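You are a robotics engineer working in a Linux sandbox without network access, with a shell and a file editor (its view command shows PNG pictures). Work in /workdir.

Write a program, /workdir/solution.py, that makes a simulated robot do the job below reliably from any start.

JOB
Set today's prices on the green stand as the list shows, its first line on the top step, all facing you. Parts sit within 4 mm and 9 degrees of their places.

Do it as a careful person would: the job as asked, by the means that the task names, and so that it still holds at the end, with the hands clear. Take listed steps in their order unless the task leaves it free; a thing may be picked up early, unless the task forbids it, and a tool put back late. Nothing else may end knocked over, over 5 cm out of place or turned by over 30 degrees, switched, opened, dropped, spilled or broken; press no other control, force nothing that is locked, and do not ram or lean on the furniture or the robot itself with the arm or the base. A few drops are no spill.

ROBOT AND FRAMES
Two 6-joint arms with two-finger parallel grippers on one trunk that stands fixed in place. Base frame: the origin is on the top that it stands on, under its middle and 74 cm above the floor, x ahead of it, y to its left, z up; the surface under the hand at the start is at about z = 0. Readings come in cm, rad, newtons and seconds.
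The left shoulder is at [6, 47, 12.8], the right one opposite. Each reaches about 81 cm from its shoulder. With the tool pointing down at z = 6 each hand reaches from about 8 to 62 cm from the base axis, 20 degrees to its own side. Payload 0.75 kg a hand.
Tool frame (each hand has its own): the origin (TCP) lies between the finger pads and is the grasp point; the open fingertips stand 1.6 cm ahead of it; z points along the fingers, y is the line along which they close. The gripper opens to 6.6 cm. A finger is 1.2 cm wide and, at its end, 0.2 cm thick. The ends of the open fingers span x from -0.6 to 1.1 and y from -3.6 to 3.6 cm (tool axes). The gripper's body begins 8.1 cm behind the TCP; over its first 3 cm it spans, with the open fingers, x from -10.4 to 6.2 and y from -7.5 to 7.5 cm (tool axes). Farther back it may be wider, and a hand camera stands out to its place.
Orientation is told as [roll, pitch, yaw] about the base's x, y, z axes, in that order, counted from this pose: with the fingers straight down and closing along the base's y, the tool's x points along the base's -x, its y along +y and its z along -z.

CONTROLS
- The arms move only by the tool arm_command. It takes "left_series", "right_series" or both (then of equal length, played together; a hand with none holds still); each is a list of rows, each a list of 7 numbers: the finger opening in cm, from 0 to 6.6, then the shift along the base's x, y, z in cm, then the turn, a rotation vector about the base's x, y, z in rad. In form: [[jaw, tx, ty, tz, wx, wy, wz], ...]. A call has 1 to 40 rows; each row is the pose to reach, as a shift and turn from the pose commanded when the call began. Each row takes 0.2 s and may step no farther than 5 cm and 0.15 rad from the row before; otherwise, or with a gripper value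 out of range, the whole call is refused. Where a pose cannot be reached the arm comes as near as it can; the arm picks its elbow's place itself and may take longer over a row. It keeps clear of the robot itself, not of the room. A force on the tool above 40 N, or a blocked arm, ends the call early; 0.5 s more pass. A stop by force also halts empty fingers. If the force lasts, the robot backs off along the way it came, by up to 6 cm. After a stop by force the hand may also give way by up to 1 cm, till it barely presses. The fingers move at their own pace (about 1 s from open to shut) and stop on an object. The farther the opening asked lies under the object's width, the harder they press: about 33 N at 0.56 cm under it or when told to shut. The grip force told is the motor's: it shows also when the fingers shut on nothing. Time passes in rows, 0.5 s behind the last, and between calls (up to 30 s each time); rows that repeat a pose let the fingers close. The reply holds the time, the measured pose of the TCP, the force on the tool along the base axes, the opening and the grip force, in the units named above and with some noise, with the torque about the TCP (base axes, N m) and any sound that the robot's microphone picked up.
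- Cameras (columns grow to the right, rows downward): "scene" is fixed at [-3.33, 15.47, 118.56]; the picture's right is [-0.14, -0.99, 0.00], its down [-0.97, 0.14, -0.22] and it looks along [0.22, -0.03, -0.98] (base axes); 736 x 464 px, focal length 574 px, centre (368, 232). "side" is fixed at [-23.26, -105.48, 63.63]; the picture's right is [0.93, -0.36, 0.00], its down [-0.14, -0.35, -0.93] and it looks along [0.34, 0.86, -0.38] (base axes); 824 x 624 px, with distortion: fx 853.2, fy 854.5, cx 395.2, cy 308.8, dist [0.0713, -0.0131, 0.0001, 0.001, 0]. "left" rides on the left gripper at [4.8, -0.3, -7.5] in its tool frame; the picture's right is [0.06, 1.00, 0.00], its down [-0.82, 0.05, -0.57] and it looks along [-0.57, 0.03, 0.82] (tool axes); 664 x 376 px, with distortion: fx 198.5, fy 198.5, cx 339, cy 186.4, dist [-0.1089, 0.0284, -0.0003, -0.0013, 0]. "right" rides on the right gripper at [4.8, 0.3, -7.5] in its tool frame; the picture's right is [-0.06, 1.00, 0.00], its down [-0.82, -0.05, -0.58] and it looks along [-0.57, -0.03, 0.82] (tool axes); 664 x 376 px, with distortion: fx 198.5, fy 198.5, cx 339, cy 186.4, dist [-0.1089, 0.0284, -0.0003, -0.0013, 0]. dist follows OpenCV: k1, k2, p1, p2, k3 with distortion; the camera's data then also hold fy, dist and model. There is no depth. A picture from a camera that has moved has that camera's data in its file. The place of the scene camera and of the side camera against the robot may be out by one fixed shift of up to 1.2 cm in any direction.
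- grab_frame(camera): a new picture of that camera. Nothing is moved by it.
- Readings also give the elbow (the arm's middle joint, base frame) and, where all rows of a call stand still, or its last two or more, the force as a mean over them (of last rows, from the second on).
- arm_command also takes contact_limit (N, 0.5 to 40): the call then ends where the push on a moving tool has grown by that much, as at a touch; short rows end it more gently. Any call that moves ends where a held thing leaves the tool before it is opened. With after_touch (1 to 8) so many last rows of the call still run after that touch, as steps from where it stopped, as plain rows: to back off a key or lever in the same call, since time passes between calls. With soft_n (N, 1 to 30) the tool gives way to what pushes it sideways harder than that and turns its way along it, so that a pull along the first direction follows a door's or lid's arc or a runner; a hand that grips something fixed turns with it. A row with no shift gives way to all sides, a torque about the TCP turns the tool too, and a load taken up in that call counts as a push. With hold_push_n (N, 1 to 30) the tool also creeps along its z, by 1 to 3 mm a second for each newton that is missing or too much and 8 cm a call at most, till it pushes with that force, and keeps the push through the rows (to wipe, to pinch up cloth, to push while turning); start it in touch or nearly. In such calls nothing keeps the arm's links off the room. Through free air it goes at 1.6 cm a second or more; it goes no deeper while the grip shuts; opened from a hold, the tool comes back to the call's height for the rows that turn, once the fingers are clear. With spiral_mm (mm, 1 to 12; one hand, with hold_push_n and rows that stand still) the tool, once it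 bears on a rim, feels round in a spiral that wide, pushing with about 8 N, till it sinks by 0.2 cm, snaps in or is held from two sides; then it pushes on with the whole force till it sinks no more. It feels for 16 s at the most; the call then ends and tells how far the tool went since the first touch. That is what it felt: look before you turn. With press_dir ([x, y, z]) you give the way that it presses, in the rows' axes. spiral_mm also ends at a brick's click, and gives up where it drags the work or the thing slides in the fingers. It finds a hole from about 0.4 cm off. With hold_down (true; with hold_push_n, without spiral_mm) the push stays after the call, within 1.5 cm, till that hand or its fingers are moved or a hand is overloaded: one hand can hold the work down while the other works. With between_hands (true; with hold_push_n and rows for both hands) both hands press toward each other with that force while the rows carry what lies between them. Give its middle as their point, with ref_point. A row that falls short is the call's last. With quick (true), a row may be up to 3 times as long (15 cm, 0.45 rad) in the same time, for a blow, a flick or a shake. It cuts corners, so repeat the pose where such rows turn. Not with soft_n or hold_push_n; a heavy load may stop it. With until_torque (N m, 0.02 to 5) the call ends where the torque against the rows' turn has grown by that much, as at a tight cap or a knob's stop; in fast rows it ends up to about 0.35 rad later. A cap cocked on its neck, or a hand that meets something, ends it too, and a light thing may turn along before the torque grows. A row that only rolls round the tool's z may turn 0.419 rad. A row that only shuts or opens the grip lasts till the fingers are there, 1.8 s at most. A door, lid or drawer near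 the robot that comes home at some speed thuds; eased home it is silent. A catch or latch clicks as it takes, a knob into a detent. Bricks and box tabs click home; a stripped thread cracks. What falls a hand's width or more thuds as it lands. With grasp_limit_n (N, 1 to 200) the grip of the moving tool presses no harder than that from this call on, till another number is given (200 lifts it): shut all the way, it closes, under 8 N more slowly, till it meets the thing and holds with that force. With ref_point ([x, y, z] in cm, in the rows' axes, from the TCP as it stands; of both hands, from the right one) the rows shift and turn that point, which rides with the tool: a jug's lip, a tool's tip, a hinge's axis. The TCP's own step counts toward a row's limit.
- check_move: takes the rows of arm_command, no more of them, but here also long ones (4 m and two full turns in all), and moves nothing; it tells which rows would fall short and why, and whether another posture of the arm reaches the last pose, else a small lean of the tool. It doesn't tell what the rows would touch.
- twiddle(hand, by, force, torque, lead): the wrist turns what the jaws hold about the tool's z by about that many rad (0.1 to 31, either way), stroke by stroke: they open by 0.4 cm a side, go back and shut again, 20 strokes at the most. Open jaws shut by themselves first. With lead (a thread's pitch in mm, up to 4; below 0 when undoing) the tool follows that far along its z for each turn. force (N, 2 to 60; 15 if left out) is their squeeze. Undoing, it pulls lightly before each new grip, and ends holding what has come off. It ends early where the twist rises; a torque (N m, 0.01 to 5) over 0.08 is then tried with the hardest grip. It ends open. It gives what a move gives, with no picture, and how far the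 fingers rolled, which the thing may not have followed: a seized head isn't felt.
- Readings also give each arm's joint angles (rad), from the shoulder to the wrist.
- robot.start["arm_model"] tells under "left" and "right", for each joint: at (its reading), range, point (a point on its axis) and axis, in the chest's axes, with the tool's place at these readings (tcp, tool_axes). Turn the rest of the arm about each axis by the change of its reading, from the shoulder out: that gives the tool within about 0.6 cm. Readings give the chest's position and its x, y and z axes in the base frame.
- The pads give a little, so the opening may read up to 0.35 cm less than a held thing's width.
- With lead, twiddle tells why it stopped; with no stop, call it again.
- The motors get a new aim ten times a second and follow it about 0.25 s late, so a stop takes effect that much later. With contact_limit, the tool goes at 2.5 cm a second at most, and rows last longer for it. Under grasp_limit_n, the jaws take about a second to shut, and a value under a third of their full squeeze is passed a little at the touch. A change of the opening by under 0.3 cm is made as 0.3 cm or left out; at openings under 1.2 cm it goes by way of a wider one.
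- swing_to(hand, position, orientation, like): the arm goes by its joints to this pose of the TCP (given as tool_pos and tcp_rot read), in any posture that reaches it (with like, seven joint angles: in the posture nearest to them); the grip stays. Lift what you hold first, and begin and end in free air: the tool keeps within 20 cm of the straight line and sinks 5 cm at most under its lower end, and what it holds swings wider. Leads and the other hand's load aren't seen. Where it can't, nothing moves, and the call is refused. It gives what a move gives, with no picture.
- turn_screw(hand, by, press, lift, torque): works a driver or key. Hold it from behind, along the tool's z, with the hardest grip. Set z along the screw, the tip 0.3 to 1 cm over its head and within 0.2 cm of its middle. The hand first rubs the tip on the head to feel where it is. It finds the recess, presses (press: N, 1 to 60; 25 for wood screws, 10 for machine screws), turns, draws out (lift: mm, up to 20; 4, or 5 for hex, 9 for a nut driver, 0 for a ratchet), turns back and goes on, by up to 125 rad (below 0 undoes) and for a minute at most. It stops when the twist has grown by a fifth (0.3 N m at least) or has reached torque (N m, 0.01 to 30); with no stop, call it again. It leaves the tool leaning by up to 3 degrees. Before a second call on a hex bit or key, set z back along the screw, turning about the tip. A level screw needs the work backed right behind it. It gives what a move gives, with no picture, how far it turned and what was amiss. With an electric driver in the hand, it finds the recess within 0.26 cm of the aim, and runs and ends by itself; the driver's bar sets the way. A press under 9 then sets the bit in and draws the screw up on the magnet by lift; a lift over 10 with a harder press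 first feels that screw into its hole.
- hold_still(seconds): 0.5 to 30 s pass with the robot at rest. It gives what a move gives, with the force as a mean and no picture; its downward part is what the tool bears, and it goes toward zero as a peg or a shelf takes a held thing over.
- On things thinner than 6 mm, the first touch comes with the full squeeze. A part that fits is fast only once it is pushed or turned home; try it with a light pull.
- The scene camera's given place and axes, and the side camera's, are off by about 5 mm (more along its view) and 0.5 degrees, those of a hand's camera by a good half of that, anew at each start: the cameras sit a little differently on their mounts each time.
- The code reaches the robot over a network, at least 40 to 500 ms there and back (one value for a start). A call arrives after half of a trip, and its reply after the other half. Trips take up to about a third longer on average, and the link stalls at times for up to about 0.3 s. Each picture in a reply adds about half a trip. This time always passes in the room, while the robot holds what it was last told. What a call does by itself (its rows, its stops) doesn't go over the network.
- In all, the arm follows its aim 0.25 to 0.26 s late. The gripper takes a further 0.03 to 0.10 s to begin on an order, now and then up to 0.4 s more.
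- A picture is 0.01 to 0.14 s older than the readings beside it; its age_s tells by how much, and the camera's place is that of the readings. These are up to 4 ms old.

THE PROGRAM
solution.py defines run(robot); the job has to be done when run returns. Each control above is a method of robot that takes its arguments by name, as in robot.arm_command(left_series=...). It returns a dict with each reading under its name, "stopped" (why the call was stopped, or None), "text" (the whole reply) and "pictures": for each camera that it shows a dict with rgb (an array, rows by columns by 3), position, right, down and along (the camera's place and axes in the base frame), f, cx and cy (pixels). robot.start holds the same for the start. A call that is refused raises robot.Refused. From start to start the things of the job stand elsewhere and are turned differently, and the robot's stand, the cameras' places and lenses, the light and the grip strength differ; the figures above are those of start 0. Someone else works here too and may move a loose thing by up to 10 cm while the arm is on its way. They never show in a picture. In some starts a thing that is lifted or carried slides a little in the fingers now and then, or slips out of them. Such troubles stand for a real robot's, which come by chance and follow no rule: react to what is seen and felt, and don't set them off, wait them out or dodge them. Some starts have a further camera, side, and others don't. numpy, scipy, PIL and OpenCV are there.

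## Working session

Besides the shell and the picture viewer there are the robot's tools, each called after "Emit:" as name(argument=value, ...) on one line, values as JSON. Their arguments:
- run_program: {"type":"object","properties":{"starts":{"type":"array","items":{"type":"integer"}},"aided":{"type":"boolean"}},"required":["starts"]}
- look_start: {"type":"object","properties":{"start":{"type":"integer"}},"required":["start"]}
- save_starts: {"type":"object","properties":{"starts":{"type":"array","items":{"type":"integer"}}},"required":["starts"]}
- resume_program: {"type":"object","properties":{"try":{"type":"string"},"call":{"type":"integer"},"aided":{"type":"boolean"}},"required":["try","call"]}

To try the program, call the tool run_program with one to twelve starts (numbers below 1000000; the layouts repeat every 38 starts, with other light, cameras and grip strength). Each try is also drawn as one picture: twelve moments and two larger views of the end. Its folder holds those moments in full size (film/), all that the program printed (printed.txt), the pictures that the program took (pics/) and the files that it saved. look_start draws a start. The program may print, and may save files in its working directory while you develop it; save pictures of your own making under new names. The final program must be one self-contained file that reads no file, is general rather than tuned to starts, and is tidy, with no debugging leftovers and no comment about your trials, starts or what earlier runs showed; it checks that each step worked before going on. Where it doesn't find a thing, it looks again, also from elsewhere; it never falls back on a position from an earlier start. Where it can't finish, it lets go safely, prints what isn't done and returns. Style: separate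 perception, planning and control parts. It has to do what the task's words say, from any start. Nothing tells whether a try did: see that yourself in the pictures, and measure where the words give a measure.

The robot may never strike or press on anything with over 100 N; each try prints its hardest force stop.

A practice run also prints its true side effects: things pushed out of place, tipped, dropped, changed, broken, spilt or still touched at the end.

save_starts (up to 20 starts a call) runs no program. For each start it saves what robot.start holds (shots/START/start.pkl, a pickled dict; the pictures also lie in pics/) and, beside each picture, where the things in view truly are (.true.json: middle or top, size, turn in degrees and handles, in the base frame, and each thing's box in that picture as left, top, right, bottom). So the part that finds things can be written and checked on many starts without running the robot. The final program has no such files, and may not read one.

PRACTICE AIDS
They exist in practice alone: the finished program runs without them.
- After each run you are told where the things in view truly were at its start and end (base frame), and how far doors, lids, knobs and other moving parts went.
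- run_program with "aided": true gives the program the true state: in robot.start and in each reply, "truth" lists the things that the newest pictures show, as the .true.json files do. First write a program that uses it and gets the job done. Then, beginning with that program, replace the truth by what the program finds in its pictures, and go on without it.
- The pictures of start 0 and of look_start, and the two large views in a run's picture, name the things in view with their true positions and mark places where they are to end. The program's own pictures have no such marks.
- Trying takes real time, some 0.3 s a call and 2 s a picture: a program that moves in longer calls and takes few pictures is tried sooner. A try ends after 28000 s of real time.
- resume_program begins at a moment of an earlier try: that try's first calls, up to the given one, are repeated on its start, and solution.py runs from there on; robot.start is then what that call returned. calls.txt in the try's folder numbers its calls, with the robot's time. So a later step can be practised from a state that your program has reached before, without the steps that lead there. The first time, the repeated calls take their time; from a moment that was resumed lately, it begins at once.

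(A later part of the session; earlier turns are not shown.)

View /workdir/v/a.png

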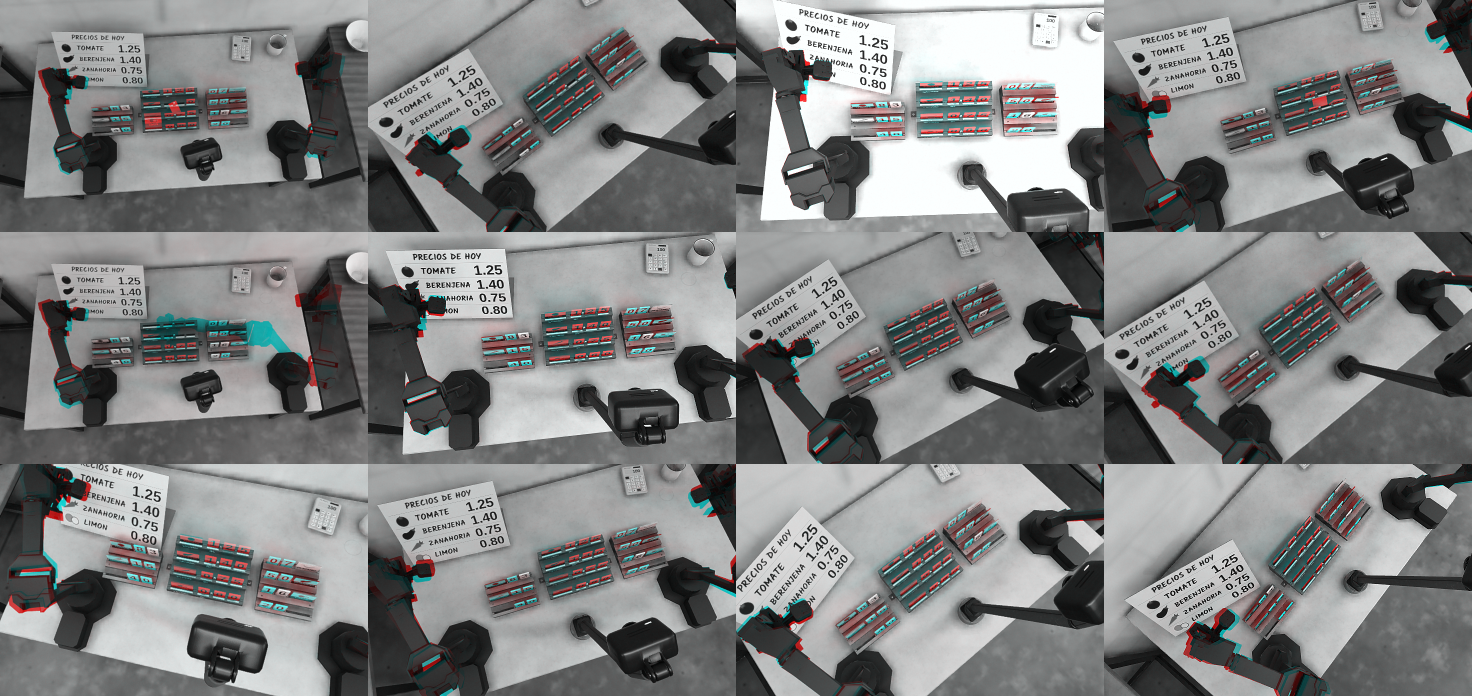

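Emit:
run_program(starts=[1,16,6,8,7,23,9,10,12,13,14,15], aided=true)

```text
start 1: the program ran to its end; ended at 1500 s after 1273 calls; force stops 0; side effects: none; picture: runs/011_start1/film.png
truly, at the start (base frame, cm): tomato card middle [26.2, 43.5, 5.7], turned -90.0 degrees; number one tile middle [21.0, 36.5, 4.5], turned -90.0 degrees; number two tile middle [15.8, -11.5, 3.3], turned -90.0 degrees; number five tile middle [21.0, 31.5, 4.5], turned -90.0 degrees; aubergine card middle [26.2, -23.5, 5.7], turned -90.0 degrees; number one tile middle [21.0, -11.5, 4.5], turned -90.0 degrees; number four tile middle [15.8, 36.5, 3.3], turned -90.0 degrees; number zero tile middle [15.8, 31.5, 3.3], turned -90.0 degrees; carrot card middle [21.0, 43.5, 4.5], turned -90.0 degrees; number zero tile middle [15.8, -16.5, 3.3], turned -90.0 degrees; number seven tile middle [31.4, -16.5, 6.9], turned -90.0 degrees; number five tile middle [26.2, -11.5, 5.7], turned -90.0 degrees; lime card middle [21.0, -23.5, 4.5], turned -90.0 degrees; number zero tile middle [26.2, -16.5, 5.7], turned -90.0 degrees; number eight tile middle [26.2, 36.5, 5.7], turned -90.0 degrees; number zero tile middle [31.4, -11.5, 6.9], turned -90.0 degrees
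truly, at the end (base frame, cm): tomato card middle [31.8, 18.5, 10.0], turned -90.0 degrees; number one tile middle [31.7, 10.6, 10.0], turned -90.0 degrees; number two tile middle [31.8, 4.9, 10.0], turned -90.0 degrees; number five tile middle [31.8, -0.4, 10.0], turned -90.0 degrees; aubergine card middle [26.6, 18.4, 7.8], turned -90.0 degrees; number one tile middle [26.6, 10.5, 7.8], turned -91.0 degrees; number four tile middle [26.7, 4.9, 7.8], turned -90.0 degrees; number zero tile middle [21.4, 10.5, 5.6], turned -90.0 degrees; carrot card middle [21.4, 18.6, 5.6], turned -90.0 degrees; number zero tile middle [16.2, -0.3, 3.4], turned -90.0 degrees; number seven tile middle [21.4, 5.0, 5.6], turned -90.0 degrees; number five tile middle [21.4, -0.2, 5.6], turned -90.0 degrees; lime card middle [15.8, -23.9, 4.3], turned -93.0 degrees; number zero tile middle [16.2, 10.5, 3.4], turned -90.0 degrees; number eight tile middle [16.2, 5.0, 3.4], turned -90.0 degrees; number zero tile middle [26.6, -0.3, 7.8], turned -90.0 degrees
Trying again, as the piece does not go into slot 1 of step 1 of the green stand.
Trying again, as the piece does not go into slot 1 of step 1 of the green stand.
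A step failed: the piece does not go into slot 3 of step 2 of the right rack.
A step failed: the piece does not go into slot 3 of step 2 of the right rack.
A step failed: the piece does not go into slot 3 of step 1 of the right rack.
Not done: slot 1 of step 1 of the green stand is empty.
cpu 86

start 16: the program ran to its end; ended at 812 s after 552 calls; force stops 0; side effects: none; picture: runs/011_start16/film.png
truly, at the start (base frame, cm): tomato card middle [26.2, 38.5, 5.7], turned -90.0 degrees; number one tile middle [21.0, 31.5, 4.5], turned -90.0 degrees; number two tile middle [15.8, -16.5, 3.3], turned -90.0 degrees; number five tile middle [21.0, 26.5, 4.5], turned -90.0 degrees; aubergine card middle [26.2, -28.5, 5.7], turned -90.0 degrees; number one tile middle [21.0, -16.5, 4.5], turned -90.0 degrees; number four tile middle [15.8, 31.5, 3.3], turned -90.0 degrees; number zero tile middle [15.8, 26.5, 3.3], turned -90.0 degrees; carrot card middle [21.0, 38.5, 4.5], turned -90.0 degrees; number zero tile middle [15.8, -21.5, 3.3], turned -90.0 degrees; number seven tile middle [31.4, -21.5, 6.9], turned -90.0 degrees; number five tile middle [26.2, -16.5, 5.7], turned -90.0 degrees; lime card middle [21.0, -28.5, 4.5], turned -90.0 degrees; number zero tile middle [26.2, -21.5, 5.7], turned -90.0 degrees; number eight tile middle [26.2, 31.5, 5.7], turned -90.0 degrees; number zero tile middle [31.4, -16.5, 6.9], turned -90.0 degrees
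truly, at the end (base frame, cm): tomato card middle [31.8, 13.6, 10.0], turned -90.0 degrees; number one tile middle [32.0, 5.6, 10.0], turned -90.0 degrees; number two tile middle [31.8, -0.1, 10.0], turned -90.0 degrees; number five tile middle [21.3, -5.2, 5.6], turned -90.0 degrees; aubergine card middle [26.6, 13.5, 7.8], turned -90.0 degrees; number one tile middle [26.6, 5.5, 7.8], turned -90.0 degrees; number four tile middle [26.6, 0.0, 7.8], turned -90.0 degrees; number zero tile middle [21.4, 5.5, 5.6], turned -90.0 degrees; carrot card middle [21.3, 13.4, 5.6], turned -90.0 degrees; number zero tile middle [16.2, -5.2, 3.4], turned -90.0 degrees; number seven tile middle [21.4, -0.1, 5.6], turned -91.0 degrees; number five tile middle [31.7, -5.4, 10.0], turned -90.0 degrees; lime card middle [16.2, 13.6, 3.4], turned -91.0 degrees; number zero tile middle [16.2, 5.5, 3.4], turned -90.0 degrees; number eight tile middle [16.2, -0.1, 3.4], turned -90.0 degrees; number zero tile middle [26.7, -5.3, 7.8], turned -90.0 degrees
The prices are set.
cpu 42

start 6: the program ran to its end; ended at 727 s after 548 calls; force stops 0; side effects: none; picture: runs/011_start6/film.png
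truly, at the start (base frame, cm): tomato card middle [26.2, 38.5, 5.7], turned -90.0 degrees; number one tile middle [21.0, 31.5, 4.5], turned -90.0 degrees; number two tile middle [15.8, -16.5, 3.3], turned -90.0 degrees; number five tile middle [21.0, 26.5, 4.5], turned -90.0 degrees; aubergine card middle [26.2, -28.5, 5.7], turned -90.0 degrees; number one tile middle [21.0, -16.5, 4.5], turned -90.0 degrees; number four tile middle [15.8, 31.5, 3.3], turned -90.0 degrees; number zero tile middle [15.8, 26.5, 3.3], turned -90.0 degrees; carrot card middle [21.0, 38.5, 4.5], turned -90.0 degrees; number zero tile middle [15.8, -21.5, 3.3], turned -90.0 degrees; number seven tile middle [31.4, -21.5, 6.9], turned -90.0 degrees; number five tile middle [26.2, -16.5, 5.7], turned -90.0 degrees; lime card middle [21.0, -28.5, 4.5], turned -90.0 degrees; number zero tile middle [26.2, -21.5, 5.7], turned -90.0 degrees; number eight tile middle [26.2, 31.5, 5.7], turned -90.0 degrees; number zero tile middle [31.4, -16.5, 6.9], turned -90.0 degrees
truly, at the end (base frame, cm): tomato card middle [31.8, 13.6, 10.0], turned -90.0 degrees; number one tile middle [31.8, 5.5, 10.0], turned -90.0 degrees; number two tile middle [31.8, -0.1, 10.0], turned -90.0 degrees; number five tile middle [21.5, -5.2, 5.6], turned -90.0 degrees; aubergine card middle [26.6, 13.6, 7.8], turned -90.0 degrees; number one tile middle [26.5, 5.4, 7.8], turned -90.0 degrees; number four tile middle [26.6, 0.0, 7.8], turned -90.0 degrees; number zero tile middle [21.5, 5.4, 5.6], turned -90.0 degrees; carrot card middle [21.3, 13.6, 5.6], turned -90.0 degrees; number zero tile middle [16.2, -5.3, 3.4], turned -90.0 degrees; number seven tile middle [21.4, -0.2, 5.6], turned -90.0 degrees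; number five tile middle [31.8, -5.3, 10.0], turned -90.0 degrees; lime card middle [16.2, 13.4, 3.4], turned -90.0 degrees; number zero tile middle [16.2, 5.4, 3.4], turned -90.0 degrees; number eight tile middle [16.2, -0.1, 3.4], turned -90.0 degrees; number zero tile middle [26.5, -5.3, 7.8], turned -90.0 degrees
The prices are set.
cpu 44

start 8: the program ran to its end; ended at 856 s after 508 calls; force stops 0; side effects: none; picture: runs/011_start8/film.png
truly, at the start (base frame, cm): tomato card middle [26.2, 38.5, 5.7], turned -90.0 degrees; number one tile middle [21.0, 31.5, 4.5], turned -90.0 degrees; number two tile middle [15.8, -16.5, 3.3], turned -90.0 degrees; number five tile middle [21.0, 26.5, 4.5], turned -90.0 degrees; aubergine card middle [26.2, -28.5, 5.7], turned -90.0 degrees; number one tile middle [21.0, -16.5, 4.5], turned -90.0 degrees; number four tile middle [15.8, 31.5, 3.3], turned -90.0 degrees; number zero tile middle [15.8, 26.5, 3.3], turned -90.0 degrees; carrot card middle [21.0, 38.5, 4.5], turned -90.0 degrees; number zero tile middle [15.8, -21.5, 3.3], turned -90.0 degrees; number seven tile middle [31.4, -21.5, 6.9], turned -90.0 degrees; number five tile middle [26.2, -16.5, 5.7], turned -90.0 degrees; lime card middle [21.0, -28.5, 4.5], turned -90.0 degrees; number zero tile middle [26.2, -21.5, 5.7], turned -90.0 degrees; number eight tile middle [26.2, 31.5, 5.7], turned -90.0 degrees; number zero tile middle [31.4, -16.5, 6.9], turned -90.0 degrees
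truly, at the end (base frame, cm): tomato card middle [31.8, 13.5, 10.0], turned -90.0 degrees; number one tile middle [31.8, 5.5, 10.0], turned -90.0 degrees; number two tile middle [31.8, -0.1, 10.0], turned -90.0 degrees; number five tile middle [21.4, -5.3, 5.6], turned -90.0 degrees; aubergine card middle [26.6, 13.4, 7.8], turned -90.0 degrees; number one tile middle [26.5, 5.4, 7.8], turned -90.0 degrees; number four tile middle [26.6, 0.0, 7.8], turned -90.0 degrees; number zero tile middle [21.4, 5.6, 5.6], turned -90.0 degrees; carrot card middle [21.4, 13.5, 5.6], turned -90.0 degrees; number zero tile middle [16.2, -5.3, 3.4], turned -90.0 degrees; number seven tile middle [21.4, -0.1, 5.6], turned -90.0 degrees; number five tile middle [31.8, -5.3, 10.0], turned -90.0 degrees; lime card middle [16.2, 13.5, 3.4], turned -90.0 degrees; number zero tile middle [16.2, 5.4, 3.4], turned -90.0 degrees; number eight tile middle [16.2, -0.1, 3.4], turned -90.0 degrees; number zero tile middle [26.7, -5.3, 7.8], turned -90.0 degrees
The prices are set.
cpu 47

start 7: the program ran to its end; ended at 946 s after 585 calls; force stops 0; side effects: none; picture: runs/011_start7/film.png
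truly, at the start (base frame, cm): tomato card middle [26.2, 38.5, 5.7], turned -90.0 degrees; number one tile middle [21.0, 31.5, 4.5], turned -90.0 degrees; number two tile middle [15.8, -16.5, 3.3], turned -90.0 degrees; number five tile middle [21.0, 26.5, 4.5], turned -90.0 degrees; aubergine card middle [26.2, -28.5, 5.7], turned -90.0 degrees; number one tile middle [21.0, -16.5, 4.5], turned -90.0 degrees; number four tile middle [15.8, 31.5, 3.3], turned -90.0 degrees; number zero tile middle [15.8, 26.5, 3.3], turned -90.0 degrees; carrot card middle [21.0, 38.5, 4.5], turned -90.0 degrees; number zero tile middle [15.8, -21.5, 3.3], turned -90.0 degrees; number seven tile middle [31.4, -21.5, 6.9], turned -90.0 degrees; number five tile middle [26.2, -16.5, 5.7], turned -90.0 degrees; lime card middle [21.0, -28.5, 4.5], turned -90.0 degrees; number zero tile middle [26.2, -21.5, 5.7], turned -90.0 degrees; number eight tile middle [26.2, 31.5, 5.7], turned -90.0 degrees; number zero tile middle [31.4, -16.5, 6.9], turned -90.0 degrees
truly, at the end (base frame, cm): tomato card middle [31.7, 13.6, 10.0], turned -90.0 degrees; number one tile middle [31.8, 5.6, 10.0], turned -90.0 degrees; number two tile middle [31.8, -0.1, 10.0], turned -90.0 degrees; number five tile middle [21.4, -5.3, 5.6], turned -90.0 degrees; aubergine card middle [26.5, 13.5, 7.8], turned -90.0 degrees; number one tile middle [26.6, 5.4, 7.8], turned -90.0 degrees; number four tile middle [26.6, -0.1, 7.8], turned -90.0 degrees; number zero tile middle [21.4, 5.4, 5.6], turned -90.0 degrees; carrot card middle [21.3, 13.6, 5.6], turned -90.0 degrees; number zero tile middle [16.2, -5.2, 3.4], turned -90.0 degrees; number seven tile middle [21.4, -0.1, 5.6], turned -90.0 degrees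; number five tile middle [31.8, -5.3, 10.0], turned -90.0 degrees; lime card middle [16.2, 13.6, 3.4], turned -90.0 degrees; number zero tile middle [16.2, 5.4, 3.4], turned -90.0 degrees; number eight tile middle [16.2, -0.2, 3.4], turned -90.0 degrees; number zero tile middle [26.6, -5.3, 7.8], turned -90.0 degrees
The prices are set.
cpu 40

start 23: the program ran to its end; ended at 936 s after 665 calls; force stops 0; side effects: none; picture: runs/011_start23/film.png
truly, at the start (base frame, cm): tomato card middle [26.2, 43.5, 5.7], turned -90.0 degrees; number one tile middle [21.0, 36.5, 4.5], turned -90.0 degrees; number two tile middle [15.8, -11.5, 3.3], turned -90.0 degrees; number five tile middle [21.0, 31.5, 4.5], turned -90.0 degrees; aubergine card middle [26.2, -23.5, 5.7], turned -90.0 degrees; number one tile middle [21.0, -11.5, 4.5], turned -90.0 degrees; number four tile middle [15.8, 36.5, 3.3], turned -90.0 degrees; number zero tile middle [15.8, 31.5, 3.3], turned -90.0 degrees; carrot card middle [21.0, 43.5, 4.5], turned -90.0 degrees; number zero tile middle [15.8, -16.5, 3.3], turned -90.0 degrees; number seven tile middle [31.4, -16.5, 6.9], turned -90.0 degrees; number five tile middle [26.2, -11.5, 5.7], turned -90.0 degrees; lime card middle [21.0, -23.5, 4.5], turned -90.0 degrees; number zero tile middle [26.2, -16.5, 5.7], turned -90.0 degrees; number eight tile middle [26.2, 36.5, 5.7], turned -90.0 degrees; number zero tile middle [31.4, -11.5, 6.9], turned -90.0 degrees
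truly, at the end (base frame, cm): tomato card middle [31.8, 18.4, 10.0], turned -90.0 degrees; number one tile middle [31.8, 10.5, 10.0], turned -90.0 degrees; number two tile middle [31.8, 4.8, 10.0], turned -90.0 degrees; number five tile middle [21.2, 31.4, 4.5], turned -90.0 degrees; aubergine card middle [26.6, 18.5, 7.8], turned -90.0 degrees; number one tile middle [26.6, 10.4, 7.8], turned -90.0 degrees; number four tile middle [26.7, 5.0, 7.8], turned -90.0 degrees; number zero tile middle [21.4, 10.6, 5.6], turned -90.0 degrees; carrot card middle [21.4, 18.5, 5.6], turned -90.0 degrees; number zero tile middle [16.2, -0.4, 3.4], turned -90.0 degrees; number seven tile middle [21.4, 5.0, 5.6], turned -90.0 degrees; number five tile middle [21.6, -0.3, 5.6], turned -90.0 degrees; lime card middle [16.2, 18.5, 3.4], turned -90.0 degrees; number zero tile middle [16.1, 10.4, 3.4], turned -90.0 degrees; number eight tile middle [16.1, 4.9, 3.4], turned -90.0 degrees; number zero tile middle [26.6, -0.4, 7.8], turned -90.0 degrees
Trying again, as the left camera does not find the green stand.
Trying again, as the left camera does not find the green stand.
Trying again, as the left camera does not find the green stand.
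Not done: slot 4 of step 4 of the green stand is empty.
cpu 41

start 9: the program ran to its end; ended at 690 s after 507 calls; force stops 0; side effects: none; picture: runs/011_start9/film.png
truly, at the start (base frame, cm): tomato card middle [26.2, 38.5, 5.7], turned -90.0 degrees; number one tile middle [21.0, 31.5, 4.5], turned -90.0 degrees; number two tile middle [15.8, -16.5, 3.3], turned -90.0 degrees; number five tile middle [21.0, 26.5, 4.5], turned -90.0 degrees; aubergine card middle [26.2, -28.5, 5.7], turned -90.0 degrees; number one tile middle [21.0, -16.5, 4.5], turned -90.0 degrees; number four tile middle [15.8, 31.5, 3.3], turned -90.0 degrees; number zero tile middle [15.8, 26.5, 3.3], turned -90.0 degrees; carrot card middle [21.0, 38.5, 4.5], turned -90.0 degrees; number zero tile middle [15.8, -21.5, 3.3], turned -90.0 degrees; number seven tile middle [31.4, -21.5, 6.9], turned -90.0 degrees; number five tile middle [26.2, -16.5, 5.7], turned -90.0 degrees; lime card middle [21.0, -28.5, 4.5], turned -90.0 degrees; number zero tile middle [26.2, -21.5, 5.7], turned -90.0 degrees; number eight tile middle [26.2, 31.5, 5.7], turned -90.0 degrees; number zero tile middle [31.4, -16.5, 6.9], turned -90.0 degrees
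truly, at the end (base frame, cm): tomato card middle [31.8, 13.5, 10.0], turned -90.0 degrees; number one tile middle [31.7, 5.5, 10.0], turned -90.0 degrees; number two tile middle [31.8, -0.2, 10.0], turned -90.0 degrees; number five tile middle [21.4, -5.2, 5.6], turned -90.0 degrees; aubergine card middle [26.6, 13.4, 7.8], turned -90.0 degrees; number one tile middle [26.6, 5.4, 7.8], turned -90.0 degrees; number four tile middle [26.6, -0.1, 7.8], turned -90.0 degrees; number zero tile middle [21.4, 5.6, 5.6], turned -90.0 degrees; carrot card middle [21.4, 13.6, 5.6], turned -90.0 degrees; number zero tile middle [16.2, -5.2, 3.4], turned -90.0 degrees; number seven tile middle [21.4, -0.1, 5.6], turned -90.0 degrees; number five tile middle [31.8, -5.3, 10.0], turned -90.0 degrees; lime card middle [16.2, 13.5, 3.4], turned -90.0 degrees; number zero tile middle [16.2, 5.5, 3.4], turned -90.0 degrees; number eight tile middle [16.3, 0.0, 3.4], turned -90.0 degrees; number zero tile middle [26.5, -5.4, 7.8], turned -90.0 degrees
The prices are set.
cpu 36

start 10: the program ran to its end; ended at 746 s after 514 calls; force stops 0; side effects: none; picture: runs/011_start10/film.png
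truly, at the start (base frame, cm): tomato card middle [26.2, 38.5, 5.7], turned -90.0 degrees; number one tile middle [21.0, 31.5, 4.5], turned -90.0 degrees; number two tile middle [15.8, -16.5, 3.3], turned -90.0 degrees; number five tile middle [21.0, 26.5, 4.5], turned -90.0 degrees; aubergine card middle [26.2, -28.5, 5.7], turned -90.0 degrees; number one tile middle [21.0, -16.5, 4.5], turned -90.0 degrees; number four tile middle [15.8, 31.5, 3.3], turned -90.0 degrees; number zero tile middle [15.8, 26.5, 3.3], turned -90.0 degrees; carrot card middle [21.0, 38.5, 4.5], turned -90.0 degrees; number zero tile middle [15.8, -21.5, 3.3], turned -90.0 degrees; number seven tile middle [31.4, -21.5, 6.9], turned -90.0 degrees; number five tile middle [26.2, -16.5, 5.7], turned -90.0 degrees; lime card middle [21.0, -28.5, 4.5], turned -90.0 degrees; number zero tile middle [26.2, -21.5, 5.7], turned -90.0 degrees; number eight tile middle [26.2, 31.5, 5.7], turned -90.0 degrees; number zero tile middle [31.4, -16.5, 6.9], turned -90.0 degrees
truly, at the end (base frame, cm): tomato card middle [31.7, 13.6, 10.0], turned -90.0 degrees; number one tile middle [31.8, 5.5, 10.0], turned -90.0 degrees; number two tile middle [31.9, 0.0, 10.0], turned -90.0 degrees; number five tile middle [21.4, -5.2, 5.6], turned -90.0 degrees; aubergine card middle [26.5, 13.5, 7.8], turned -90.0 degrees; number one tile middle [26.6, 5.5, 7.8], turned -90.0 degrees; number four tile middle [26.5, 0.0, 7.8], turned -90.0 degrees; number zero tile middle [21.4, 5.5, 5.6], turned -90.0 degrees; carrot card middle [21.4, 13.6, 5.6], turned -90.0 degrees; number zero tile middle [16.2, -5.4, 3.4], turned -90.0 degrees; number seven tile middle [21.4, 0.0, 5.6], turned -90.0 degrees; number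 five tile middle [31.8, -5.3, 10.0], turned -90.0 degrees; lime card middle [16.2, 13.4, 3.4], turned -90.0 degrees; number zero tile middle [16.2, 5.4, 3.4], turned -90.0 degrees; number eight tile middle [16.2, -0.1, 3.4], turned -90.0 degrees; number zero tile middle [26.5, -5.2, 7.8], turned -90.0 degrees
The prices are set.
cpu 39

start 12: the program ran to its end; ended at 703 s after 543 calls; force stops 0; side effects: none; picture: runs/011_start12/film.png
truly, at the start (base frame, cm): tomato card middle [26.2, 38.5, 5.7], turned -90.0 degrees; number one tile middle [21.0, 31.5, 4.5], turned -90.0 degrees; number two tile middle [15.8, -16.5, 3.3], turned -90.0 degrees; number five tile middle [21.0, 26.5, 4.5], turned -90.0 degrees; aubergine card middle [26.2, -28.5, 5.7], turned -90.0 degrees; number one tile middle [21.0, -16.5, 4.5], turned -90.0 degrees; number four tile middle [15.8, 31.5, 3.3], turned -90.0 degrees; number zero tile middle [15.8, 26.5, 3.3], turned -90.0 degrees; carrot card middle [21.0, 38.5, 4.5], turned -90.0 degrees; number zero tile middle [15.8, -21.5, 3.3], turned -90.0 degrees; number seven tile middle [31.4, -21.5, 6.9], turned -90.0 degrees; number five tile middle [26.2, -16.5, 5.7], turned -90.0 degrees; lime card middle [21.0, -28.5, 4.5], turned -90.0 degrees; number zero tile middle [26.2, -21.5, 5.7], turned -90.0 degrees; number eight tile middle [26.2, 31.5, 5.7], turned -90.0 degrees; number zero tile middle [31.4, -16.5, 6.9], turned -90.0 degrees
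truly, at the end (base frame, cm): tomato card middle [31.8, 13.6, 10.0], turned -90.0 degrees; number one tile middle [31.7, 5.6, 10.0], turned -90.0 degrees; number two tile middle [31.7, -0.1, 10.0], turned -90.0 degrees; number five tile middle [21.3, -5.2, 5.6], turned -90.0 degrees; aubergine card middle [26.6, 13.4, 7.8], turned -90.0 degrees; number one tile middle [26.6, 5.6, 7.8], turned -90.0 degrees; number four tile middle [26.6, -0.2, 7.8], turned -90.0 degrees; number zero tile middle [21.4, 5.6, 5.6], turned -90.0 degrees; carrot card middle [21.4, 13.5, 5.6], turned -90.0 degrees; number zero tile middle [16.0, -5.2, 3.4], turned -90.0 degrees; number seven tile middle [21.4, -0.2, 5.6], turned -90.0 degrees; number five tile middle [31.8, -5.4, 10.0], turned -90.0 degrees; lime card middle [16.2, 13.5, 3.4], turned -90.0 degrees; number zero tile middle [16.3, 5.5, 3.4], turned -90.0 degrees; number eight tile middle [16.1, 0.0, 3.4], turned -90.0 degrees; number zero tile middle [26.6, -5.4, 7.8], turned -90.0 degrees
The prices are set.
cpu 37

start 13: the program ran to its end; ended at 641 s after 493 calls; force stops 0; side effects: none; picture: runs/011_start13/film.png
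truly, at the start (base frame, cm): tomato card middle [26.2, 38.5, 5.7], turned -90.0 degrees; number one tile middle [21.0, 31.5, 4.5], turned -90.0 degrees; number two tile middle [15.8, -16.5, 3.3], turned -90.0 degrees; number five tile middle [21.0, 26.5, 4.5], turned -90.0 degrees; aubergine card middle [26.2, -28.5, 5.7], turned -90.0 degrees; number one tile middle [21.0, -16.5, 4.5], turned -90.0 degrees; number four tile middle [15.8, 31.5, 3.3], turned -90.0 degrees; number zero tile middle [15.8, 26.5, 3.3], turned -90.0 degrees; carrot card middle [21.0, 38.5, 4.5], turned -90.0 degrees; number zero tile middle [15.8, -21.5, 3.3], turned -90.0 degrees; number seven tile middle [31.4, -21.5, 6.9], turned -90.0 degrees; number five tile middle [26.2, -16.5, 5.7], turned -90.0 degrees; lime card middle [21.0, -28.5, 4.5], turned -90.0 degrees; number zero tile middle [26.2, -21.5, 5.7], turned -90.0 degrees; number eight tile middle [26.2, 31.5, 5.7], turned -90.0 degrees; number zero tile middle [31.4, -16.5, 6.9], turned -90.0 degrees
truly, at the end (base frame, cm): tomato card middle [31.8, 13.6, 10.0], turned -90.0 degrees; number one tile middle [31.9, 5.5, 10.0], turned -90.0 degrees; number two tile middle [31.9, 0.0, 10.0], turned -90.0 degrees; number five tile middle [21.4, -5.3, 5.6], turned -90.0 degrees; aubergine card middle [26.6, 13.6, 7.8], turned -90.0 degrees; number one tile middle [26.6, 5.5, 7.8], turned -90.0 degrees; number four tile middle [26.8, 0.0, 7.8], turned -90.0 degrees; number zero tile middle [21.5, 5.5, 5.6], turned -90.0 degrees; carrot card middle [21.4, 13.6, 5.6], turned -90.0 degrees; number zero tile middle [16.2, -5.3, 3.4], turned -90.0 degrees; number seven tile middle [21.4, -0.2, 5.6], turned -90.0 degrees;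 number five tile middle [31.7, -5.3, 10.0], turned -90.0 degrees; lime card middle [16.2, 13.5, 3.4], turned -90.0 degrees; number zero tile middle [16.3, 5.5, 3.4], turned -90.0 degrees; number eight tile middle [16.4, 0.0, 3.4], turned -90.0 degrees; number zero tile middle [26.5, -5.3, 7.8], turned -90.0 degrees
The prices are set.
cpu 35

start 14: the program ran to its end; ended at 783 s after 535 calls; force stops 0; side effects: none; picture: runs/011_start14/film.png
truly, at the start (base frame, cm): tomato card middle [26.2, 38.5, 5.7], turned -90.0 degrees; number one tile middle [21.0, 31.5, 4.5], turned -90.0 degrees; number two tile middle [15.8, -16.5, 3.3], turned -90.0 degrees; number five tile middle [21.0, 26.5, 4.5], turned -90.0 degrees; aubergine card middle [26.2, -28.5, 5.7], turned -90.0 degrees; number one tile middle [21.0, -16.5, 4.5], turned -90.0 degrees; number four tile middle [15.8, 31.5, 3.3], turned -90.0 degrees; number zero tile middle [15.8, 26.5, 3.3], turned -90.0 degrees; carrot card middle [21.0, 38.5, 4.5], turned -90.0 degrees; number zero tile middle [15.8, -21.5, 3.3], turned -90.0 degrees; number seven tile middle [31.4, -21.5, 6.9], turned -90.0 degrees; number five tile middle [26.2, -16.5, 5.7], turned -90.0 degrees; lime card middle [21.0, -28.5, 4.5], turned -90.0 degrees; number zero tile middle [26.2, -21.5, 5.7], turned -90.0 degrees; number eight tile middle [26.2, 31.5, 5.7], turned -90.0 degrees; number zero tile middle [31.4, -16.5, 6.9], turned -90.0 degrees
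truly, at the end (base frame, cm): tomato card middle [31.7, 13.5, 10.0], turned -90.0 degrees; number one tile middle [31.8, 5.6, 10.0], turned -90.0 degrees; number two tile middle [31.7, 0.0, 10.0], turned -90.0 degrees; number five tile middle [21.3, -5.3, 5.6], turned -90.0 degrees; aubergine card middle [26.6, 13.6, 7.8], turned -90.0 degrees; number one tile middle [26.6, 5.5, 7.8], turned -91.0 degrees; number four tile middle [26.5, 0.0, 7.8], turned -90.0 degrees; number zero tile middle [21.3, 5.6, 5.6], turned -90.0 degrees; carrot card middle [21.4, 13.6, 5.6], turned -90.0 degrees; number zero tile middle [16.2, -5.3, 3.4], turned -91.0 degrees; number seven tile middle [21.4, -0.1, 5.6], turned -90.0 degrees; number five tile middle [31.8, -5.4, 10.0], turned -90.0 degrees; lime card middle [16.2, 13.6, 3.4], turned -90.0 degrees; number zero tile middle [16.2, 5.5, 3.4], turned -90.0 degrees; number eight tile middle [16.2, 0.0, 3.4], turned -90.0 degrees; number zero tile middle [26.8, -5.4, 7.8], turned -90.0 degrees
The prices are set.
cpu 37

start 15: the program ran to its end; ended at 831 s after 499 calls; force stops 0; side effects: none; picture: runs/011_start15/film.png
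truly, at the start (base frame, cm): tomato card middle [26.2, 38.5, 5.7], turned -90.0 degrees; number one tile middle [21.0, 31.5, 4.5], turned -90.0 degrees; number two tile middle [15.8, -16.5, 3.3], turned -90.0 degrees; number five tile middle [21.0, 26.5, 4.5], turned -90.0 degrees; aubergine card middle [26.2, -28.5, 5.7], turned -90.0 degrees; number one tile middle [21.0, -16.5, 4.5], turned -90.0 degrees; number four tile middle [15.8, 31.5, 3.3], turned -90.0 degrees; number zero tile middle [15.8, 26.5, 3.3], turned -90.0 degrees; carrot card middle [21.0, 38.5, 4.5], turned -90.0 degrees; number zero tile middle [15.8, -21.5, 3.3], turned -90.0 degrees; number seven tile middle [31.4, -21.5, 6.9], turned -90.0 degrees; number five tile middle [26.2, -16.5, 5.7], turned -90.0 degrees; lime card middle [21.0, -28.5, 4.5], turned -90.0 degrees; number zero tile middle [26.2, -21.5, 5.7], turned -90.0 degrees; number eight tile middle [26.2, 31.5, 5.7], turned -90.0 degrees; number zero tile middle [31.4, -16.5, 6.9], turned -90.0 degrees
truly, at the end (base frame, cm): tomato card middle [31.8, 13.6, 10.0], turned -90.0 degrees; number one tile middle [31.8, 5.4, 10.0], turned -90.0 degrees; number two tile middle [31.7, -0.2, 10.0], turned -90.0 degrees; number five tile middle [21.4, -5.2, 5.6], turned -90.0 degrees; aubergine card middle [26.6, 13.5, 7.8], turned -90.0 degrees; number one tile middle [26.6, 5.5, 7.8], turned -90.0 degrees; number four tile middle [26.8, 0.0, 7.8], turned -90.0 degrees; number zero tile middle [21.4, 5.5, 5.6], turned -90.0 degrees; carrot card middle [21.4, 13.6, 5.6], turned -90.0 degrees; number zero tile middle [16.2, -5.3, 3.4], turned -90.0 degrees; number seven tile middle [21.4, -0.1, 5.6], turned -90.0 degrees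; number five tile middle [31.8, -5.3, 10.0], turned -90.0 degrees; lime card middle [16.2, 13.5, 3.4], turned -90.0 degrees; number zero tile middle [16.1, 5.4, 3.4], turned -90.0 degrees; number eight tile middle [16.2, -0.1, 3.4], turned -90.0 degrees; number zero tile middle [26.5, -5.4, 7.8], turned -90.0 degrees
The prices are set.
cpu 34
```

```bash
cd /workdir && wc -l src/* && python rep.py 011 2>&1 | tail -60
```

```text
   55 src/a_geom.py
  105 src/b_parts.py
  244 src/c_fit.py
   84 src/d_find.py
  107 src/d_piece.py
  179 src/e_read.py
   82 src/f_plan.py
  195 src/g_arm.py
  203 src/h_hand.py
  156 src/i_job.py
   23 src/z_dev.py
 1433 total
== 011_start1 t 1499.7 calib [0.97, 1.0] racks 4 lists 1 share min 0.59
428 trouble text=the piece does not go into slot 1 of step 1 of the green stand
1148 trouble text=the piece does not go into slot 1 of step 1 of the green stand
1671 trouble text=the piece does not go into slot 3 of step 2 of the right rack
2129 trouble text=the piece does not go into slot 3 of step 2 of the right rack
2628 trouble text=the piece does not go into slot 3 of step 1 of the right rack
17 moves, looks 34.3 42:r00/73(0.0 -0.2 -15) 559:r00/295UNSEATED(0.0 0.6 -13) 2758:r03/13(0.1 -0.6 -0) 3205:l10/13(-0.1 -0.1 3) 3293:r20/27UNSEATED 3471:r21/14(0.2 0.8 -10) 3655:l22/14in1.0 3835:l33/12(-0.0 -0.3 0)
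== 011_start10 t 745.3 calib [0.84, 0.82, 1.0, 1.0] racks 4 lists 3 share min 0.55
16 moves, looks 13.4 
== 011_start12 t 702.7 calib [0.99, 0.79, 0.78, 1.0] racks 4 lists 1 share min 0.57
16 moves, looks 14.4 777:r20/33(-0.0 -0.1 -7)
== 011_start13 t 641.1 calib [1.0, 0.84, 0.94, 1.0] racks 4 lists 1 share min 0.57
16 moves, looks 12.9 
== 011_start14 t 782.7 calib [0.85, 0.81, 0.99, 1.0] racks 4 lists 1 share min 0.58
16 moves, looks 14.1 907:r21/22
== 011_start15 t 830.7 calib [0.78, 0.78, 1.0, 0.87, 0.82, 1.0] racks 4 lists 1 share min 0.68
16 moves, looks 12.9 
== 011_start16 t 812.0 calib [0.76, 0.76, 1.0, 1.0] racks 4 lists 3 share min 0.61
16 moves, looks 14.6 1527:l30/15(-0.1 -0.3 5)
== 011_start23 t 935.6 calib [0.93, 1.0, 1.0] racks 6 lists 1 share min 0.56
1379 trouble text=the left camera does not find the green stand
1533 trouble text=the left camera does not find the green stand
1692 trouble text=the left camera does not find the green stand
18 moves, looks 15.3 1092:l22/16in1.4 1307:l33/22
== 011_start6 t 726.6 calib [0.84, 0.82, 1.0, 0.87, 0.96, 1.0] racks 4 lists 5 share min 0.58
16 moves, looks 14.2 
== 011_start7 t 944.9 calib [0.87, 0.82, 1.0, 0.84, 0.84, 1.0] racks 4 lists 1 share min 0.60
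16 moves, looks 15.6 52:r00/38 539:r03/16(0.1 -0.4 -1) 1004:r20/13(0.0 -0.1 -3) 1176:l22/14(-0.1 -0.3 -0)
== 011_start8 t 855.0 calib [0.76, 0.81, 1.0, 0.85, 0.88, 1.0] racks 4 lists 3 share min 0.57
16 moves, looks 13.1 
== 011_start9 t 690.2 calib [0.84, 0.84, 1.0, 0.85, 0.99] racks 4 lists 1 share min 0.59
16 moves, looks 13.2 
```

```bash
cd /workdir && cat src/h_hand.py
```

```text
# =============================================================================
# Control: one hand, steered by its camera
# =============================================================================

GRASP_TOLERANCE = np.array([0.15, 0.3, 0.25, 0.035, 0.025, 0.025])
ENTRY_TOLERANCE = np.array([0.07, 0.07, 0.2, 0.025, 0.025, 0.025])
SEARCH_PATTERN = ((0, 0), (0, 0), (0, 0.2), (0, -0.2), (0.18, 0), (-0.18, 0), (0, 0.4), (0, -0.4))


class Hand:
    """An arm with its camera. Its poses are true ones: the readings, corrected by what was seen."""

    def __init__(self, robot, side):
        self.robot, self.side = robot, side
        self.arm = Arm(robot, side)
        self.stated_mount = self.mount = None
        self.errors, self.sight = [], None
        self.piece = self.hold = self.slide = None

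    def picture(self):
        return View(self.robot.grab_frame(camera=self.side)["pictures"][self.side])

    def calibrate(self):
        """Find where the camera sits against the fingertips, which alone stay dark as the hand leans."""
        brightest = 0
        for lean, enough in ((0.0, 0.97), (-0.4, 0.97), (0.3, 0.85), (0.6, 0.7)):
            self.arm.travel([rest_pose(self.side, lean)])
            view = self.picture()
            view.rgb = brightest = np.maximum(view.rgb, brightest)
            self.stated_mount = inverse(self.arm.reading) @ view.pose
            fit = fit_model(view, FingerOutline(self.arm.opening), inverse(self.stated_mount), np.zeros(3),
                            [0.4, 0.4, 0.4, 0.005, 0.005, 0.005], 20)
            dev("calib", side=self.side, share=fit.share, off=difference(self.stated_mount @ fit.placed, np.eye(4)))  # DEV
            if fit.share > enough:
                self.mount = inverse(fit.placed)
                return
        raise Trouble(f"the {self.side} camera does not show its fingers clearly")

    def error_near(self, tool):
        """The reading's error as last seen near this pose, and how near that was."""
        if not self.errors:
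            return np.zeros(6), np.inf
        apart = [np.linalg.norm(difference(tool, seen) * [1, 1, 1, 20, 20, 20]) for seen, _ in self.errors]
        best = np.argmin(apart + 0.02 * np.arange(len(apart), 0, -1))
        return self.errors[best][1], apart[best]

    def tool(self):
        return displaced(self.arm.reading, self.error_near(self.arm.reading)[0])

    def travel(self, waypoints, pace=3.0):
        self.arm.travel([displaced(goal, -self.error_near(goal)[0]) for goal in waypoints], pace)

    def park(self):
        here = self.tool()
        if np.linalg.norm(difference(rest_pose(self.side), here)) > 5:
            self.travel([raised(here, max(20 - here[2, 3], 0)), rest_pose(self.side)], 4.5)

    def hide_fingers(self, view):
        view.hidden[:] = 0
        for sign, hull in itertools.product((-1, 1), FINGER_HULLS):
            opening = max(self.arm.opening, PIECE_THICKNESS)
            view.hide(transform(inverse(self.mount), finger_points(hull, opening, sign)), 2)

    def look(self, fixture):
        """Take a picture and find the tool's pose against a fixture, and a held piece's in the tool."""
        if self.sight and self.sight[0] is self.arm.reading and self.sight[1] is fixture:
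            return self.sight[2:]
        model = fixture.model()
        for wide in (False, True):
            view = self.picture()
            self.hide_fingers(view)
            if self.piece:
                view.hide(transform(inverse(self.mount) @ self.hold, self.piece.corners()), 3)
            reading = view.pose @ inverse(self.stated_mount)
            error, apart = self.error_near(reading)
            expected = displaced(reading, error)
            span = 56 if wide or apart > 25 else 24 if apart > 4 else 8
            fit = fit_model(view, model, inverse(expected @ self.mount) @ fixture.pose,
                            transform(inverse(fixture.pose), expected[:3, 3]),
                            np.array([1, 1, 1, 0.06, 0.06, 0.06]) * span / 24, span)
            tool = fixture.pose @ inverse(self.mount @ fit.placed)
            dev("look", side=self.side, name=fixture.name, model=model, fit=fit, tool=tool, jump=difference(tool, expected), error=difference(tool, reading), mount=self.mount, opening=self.arm.opening, span=span)  # DEV
            if fit.count >= 60 and fit.share >= 0.45:
                break
        else:
            raise Trouble(f"the {self.side} camera does not find the {fixture.name}")
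        self.errors.append((reading, difference(tool, reading)))
        view.pose = tool @ self.mount
        self.hide_fingers(view)
        if self.piece:
            self.watch_piece(view, fixture)
        self.sight = (self.arm.reading, fixture, tool, view)
        return tool, view

    def holds(self):
        return abs(self.arm.opening - PIECE_THICKNESS + 0.1) < 0.25

    def watch_piece(self, view, fixture):
        """Follow the held piece as it slides in the fingers."""
        if not self.holds():
            raise Trouble(f"the piece has left the {self.side} hand")
        foot = foot_in_sight(view, self.slide, fixture)  # DEV
        corners = self.slide.observe(view, foot_in_sight(view, self.slide, fixture))
        self.hold = self.mount @ self.slide.placed()
        dev("held", corners=corners, foot=foot, step=self.slide.step.copy(), at=view.pose @ self.slide.placed())  # DEV

    def error(self, fixture, goal):
        """Look how far the tool, or the foot of the piece that it holds, is from a pose."""
        tool, _ = self.look(fixture)
        dev("steer", error=difference(goal, tool @ self.hold if self.piece else tool), at=tool @ self.hold if self.piece else tool, held=bool(self.piece))  # DEV
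        return difference(goal, tool @ self.hold if self.piece else tool)

    def nudge(self, step, tolerance, **options):
        self.arm.nudge(np.array(step, float), self.hold[:3, 3] if self.piece else np.zeros(3), tolerance, **options)

    def steer(self, fixture, goal, tolerance, tries):
        """Bring the tool, or the foot of the piece that it holds, to a pose."""
        for attempt in range(tries):
            error = self.error(fixture, goal)
            if np.all(np.abs(error) < tolerance * (1 + 0.15 * attempt)):
                return
            self.nudge(error, tolerance)
        raise Trouble(f"the {self.side} hand does not get to its place at the {fixture.name}")

    def reaches(self, goal):
        """Whether the tool can get to a pose and a little farther toward the arm's own base."""
        spare = 0.5 * unit((self.arm.chain.shoulder - goal[:3, 3]) * [1, 1, 0])
        return self.arm.reaches(difference(pose(spare) @ goal, self.tool()))

    def pick(self, slot, lean, fixtures):
        """Take the piece out of a slot."""
        grasps = [slot.seat() @ grasp_pose(self.side, slot.piece, lean, inward) for inward in (0, 0.5, 1.0, 1.4)]
        self.arm.jaw = AJAR
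        here = self.tool()
        height = skyline(fixtures, here[:3, 3], grasps[0][:3, 3], 6.0) + 2 + CLEARANCE
        self.travel([raised(here, max(height - here[2, 3], 0)), raised(grasps[0], height - grasps[0][2, 3])], 4.5)
        self.look(slot.fixture)
        grasp = next(filter(self.reaches, grasps[:-1]), grasps[-1])
        dev("grasp", inward=float(np.linalg.norm(grasp[:3, 3] - grasps[0][:3, 3])))  # DEV
        self.steer(slot.fixture, raised(grasp, 3.4), 2 * GRASP_TOLERANCE, 6)
        self.steer(slot.fixture, grasp, GRASP_TOLERANCE, 7)
        self.arm.grip(0.0, 4)
        dev("gripped", opening=self.arm.opening)  # DEV
        if not self.holds():
            slot.piece, slot.trust = Piece(slot.width), 0.0
            raise Trouble(f"the fingers did not close on the piece in {slot}")
        tool, view = self.look(slot.fixture)
        self.piece, slot.piece = slot.piece, None
        self.hold = pinched(inverse(tool) @ slot.seat())
        pinch = transform(inverse(self.hold), PADS)[1]
        self.slide = Slide(self.piece, inverse(self.mount) @ self.hold, OUTWARD[self.side], pinch)
        self.slide.observe(view, False, SLOT_END_PLAY / 2)
        self.nudge([0, 0, slot.depth + 1, 0, 0, 0], GRASP_TOLERANCE)

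    def place(self, slot, fixtures):
        """Carry the held piece to a slot, seat it there and let go."""
        seat, here = slot.seat(), self.tool() @ self.hold
        height = carrying_height(fixtures, self.piece, here[:3, 3], seat[:3, 3])
        self.travel([raised(foot, height - foot[2, 3]) @ inverse(self.hold) for foot in (here, seat)])
        tolerance = ENTRY_TOLERANCE * [1, 1, 1, 1, 1, TILE_WIDTH / self.piece.width]
        self.steer(slot.fixture, raised(seat, height - seat[2, 3]), np.array([0.6, 0.4, 2, 0.05, 0.06, 0.06]), 5)
        self.steer(slot.fixture, raised(seat, slot.depth + 1.6), 4 * tolerance, 6)
        if not any(self.enter(slot, offset, tolerance) for offset in SEARCH_PATTERN):
            raise Trouble(f"the piece does not go into {slot}")
        slot.piece, slot.trust = self.piece, 0.0
        self.let_go()

    def let_go(self):
        """Open the fingers and lift them clear."""
        self.arm.grip(AJAR)
        self.piece = None
        self.nudge([0, 0, 3.5, 0, 0, 0], GRASP_TOLERANCE, pace=1.0)

    def enter(self, slot, offset, tolerance):
        """Lower the piece into a slot by small, light steps. Where it is blocked, lift it and give False."""
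        goal, blocked, aim = slot.seat() @ pose([*offset, 0]), 0, np.inf
        for attempt in range(16):
            error = self.error(slot.fixture, goal)
            over = -error[2] - slot.depth
            dev("force", force=self.arm.force, over=over, aim=aim)  # DEV
            if error[2] > -0.3:
                return True
            blocked += aim < 0 and over > aim + 0.3
            if blocked > 2:
                if over < -0.8:
                    return True
                break
            lined_up = np.all(np.delete(np.abs(error) < tolerance * (1.4 + 0.08 * attempt), 2))
            if over < -0.45:
                aim = -slot.depth - 0.2 * blocked
            elif lined_up and over < 0.55:
                aim = over - 0.55 - 0.15 * blocked
            else:
                aim = min(max(0.45 * over, 0.2), over + 0.15)
            error[2] = aim - over
            self.nudge(error, tolerance, pace=0.4, free=aim > 0.1)
        self.nudge([0, 0, 0.6 - over, 0, 0, 0], tolerance, free=False)
        return False

    def sees_seated(self, slot):
        """Whether the piece under the hand sits in its slot."""
        return stands_in(self.look(slot.fixture)[1], slot, OUTWARD[self.side])
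```

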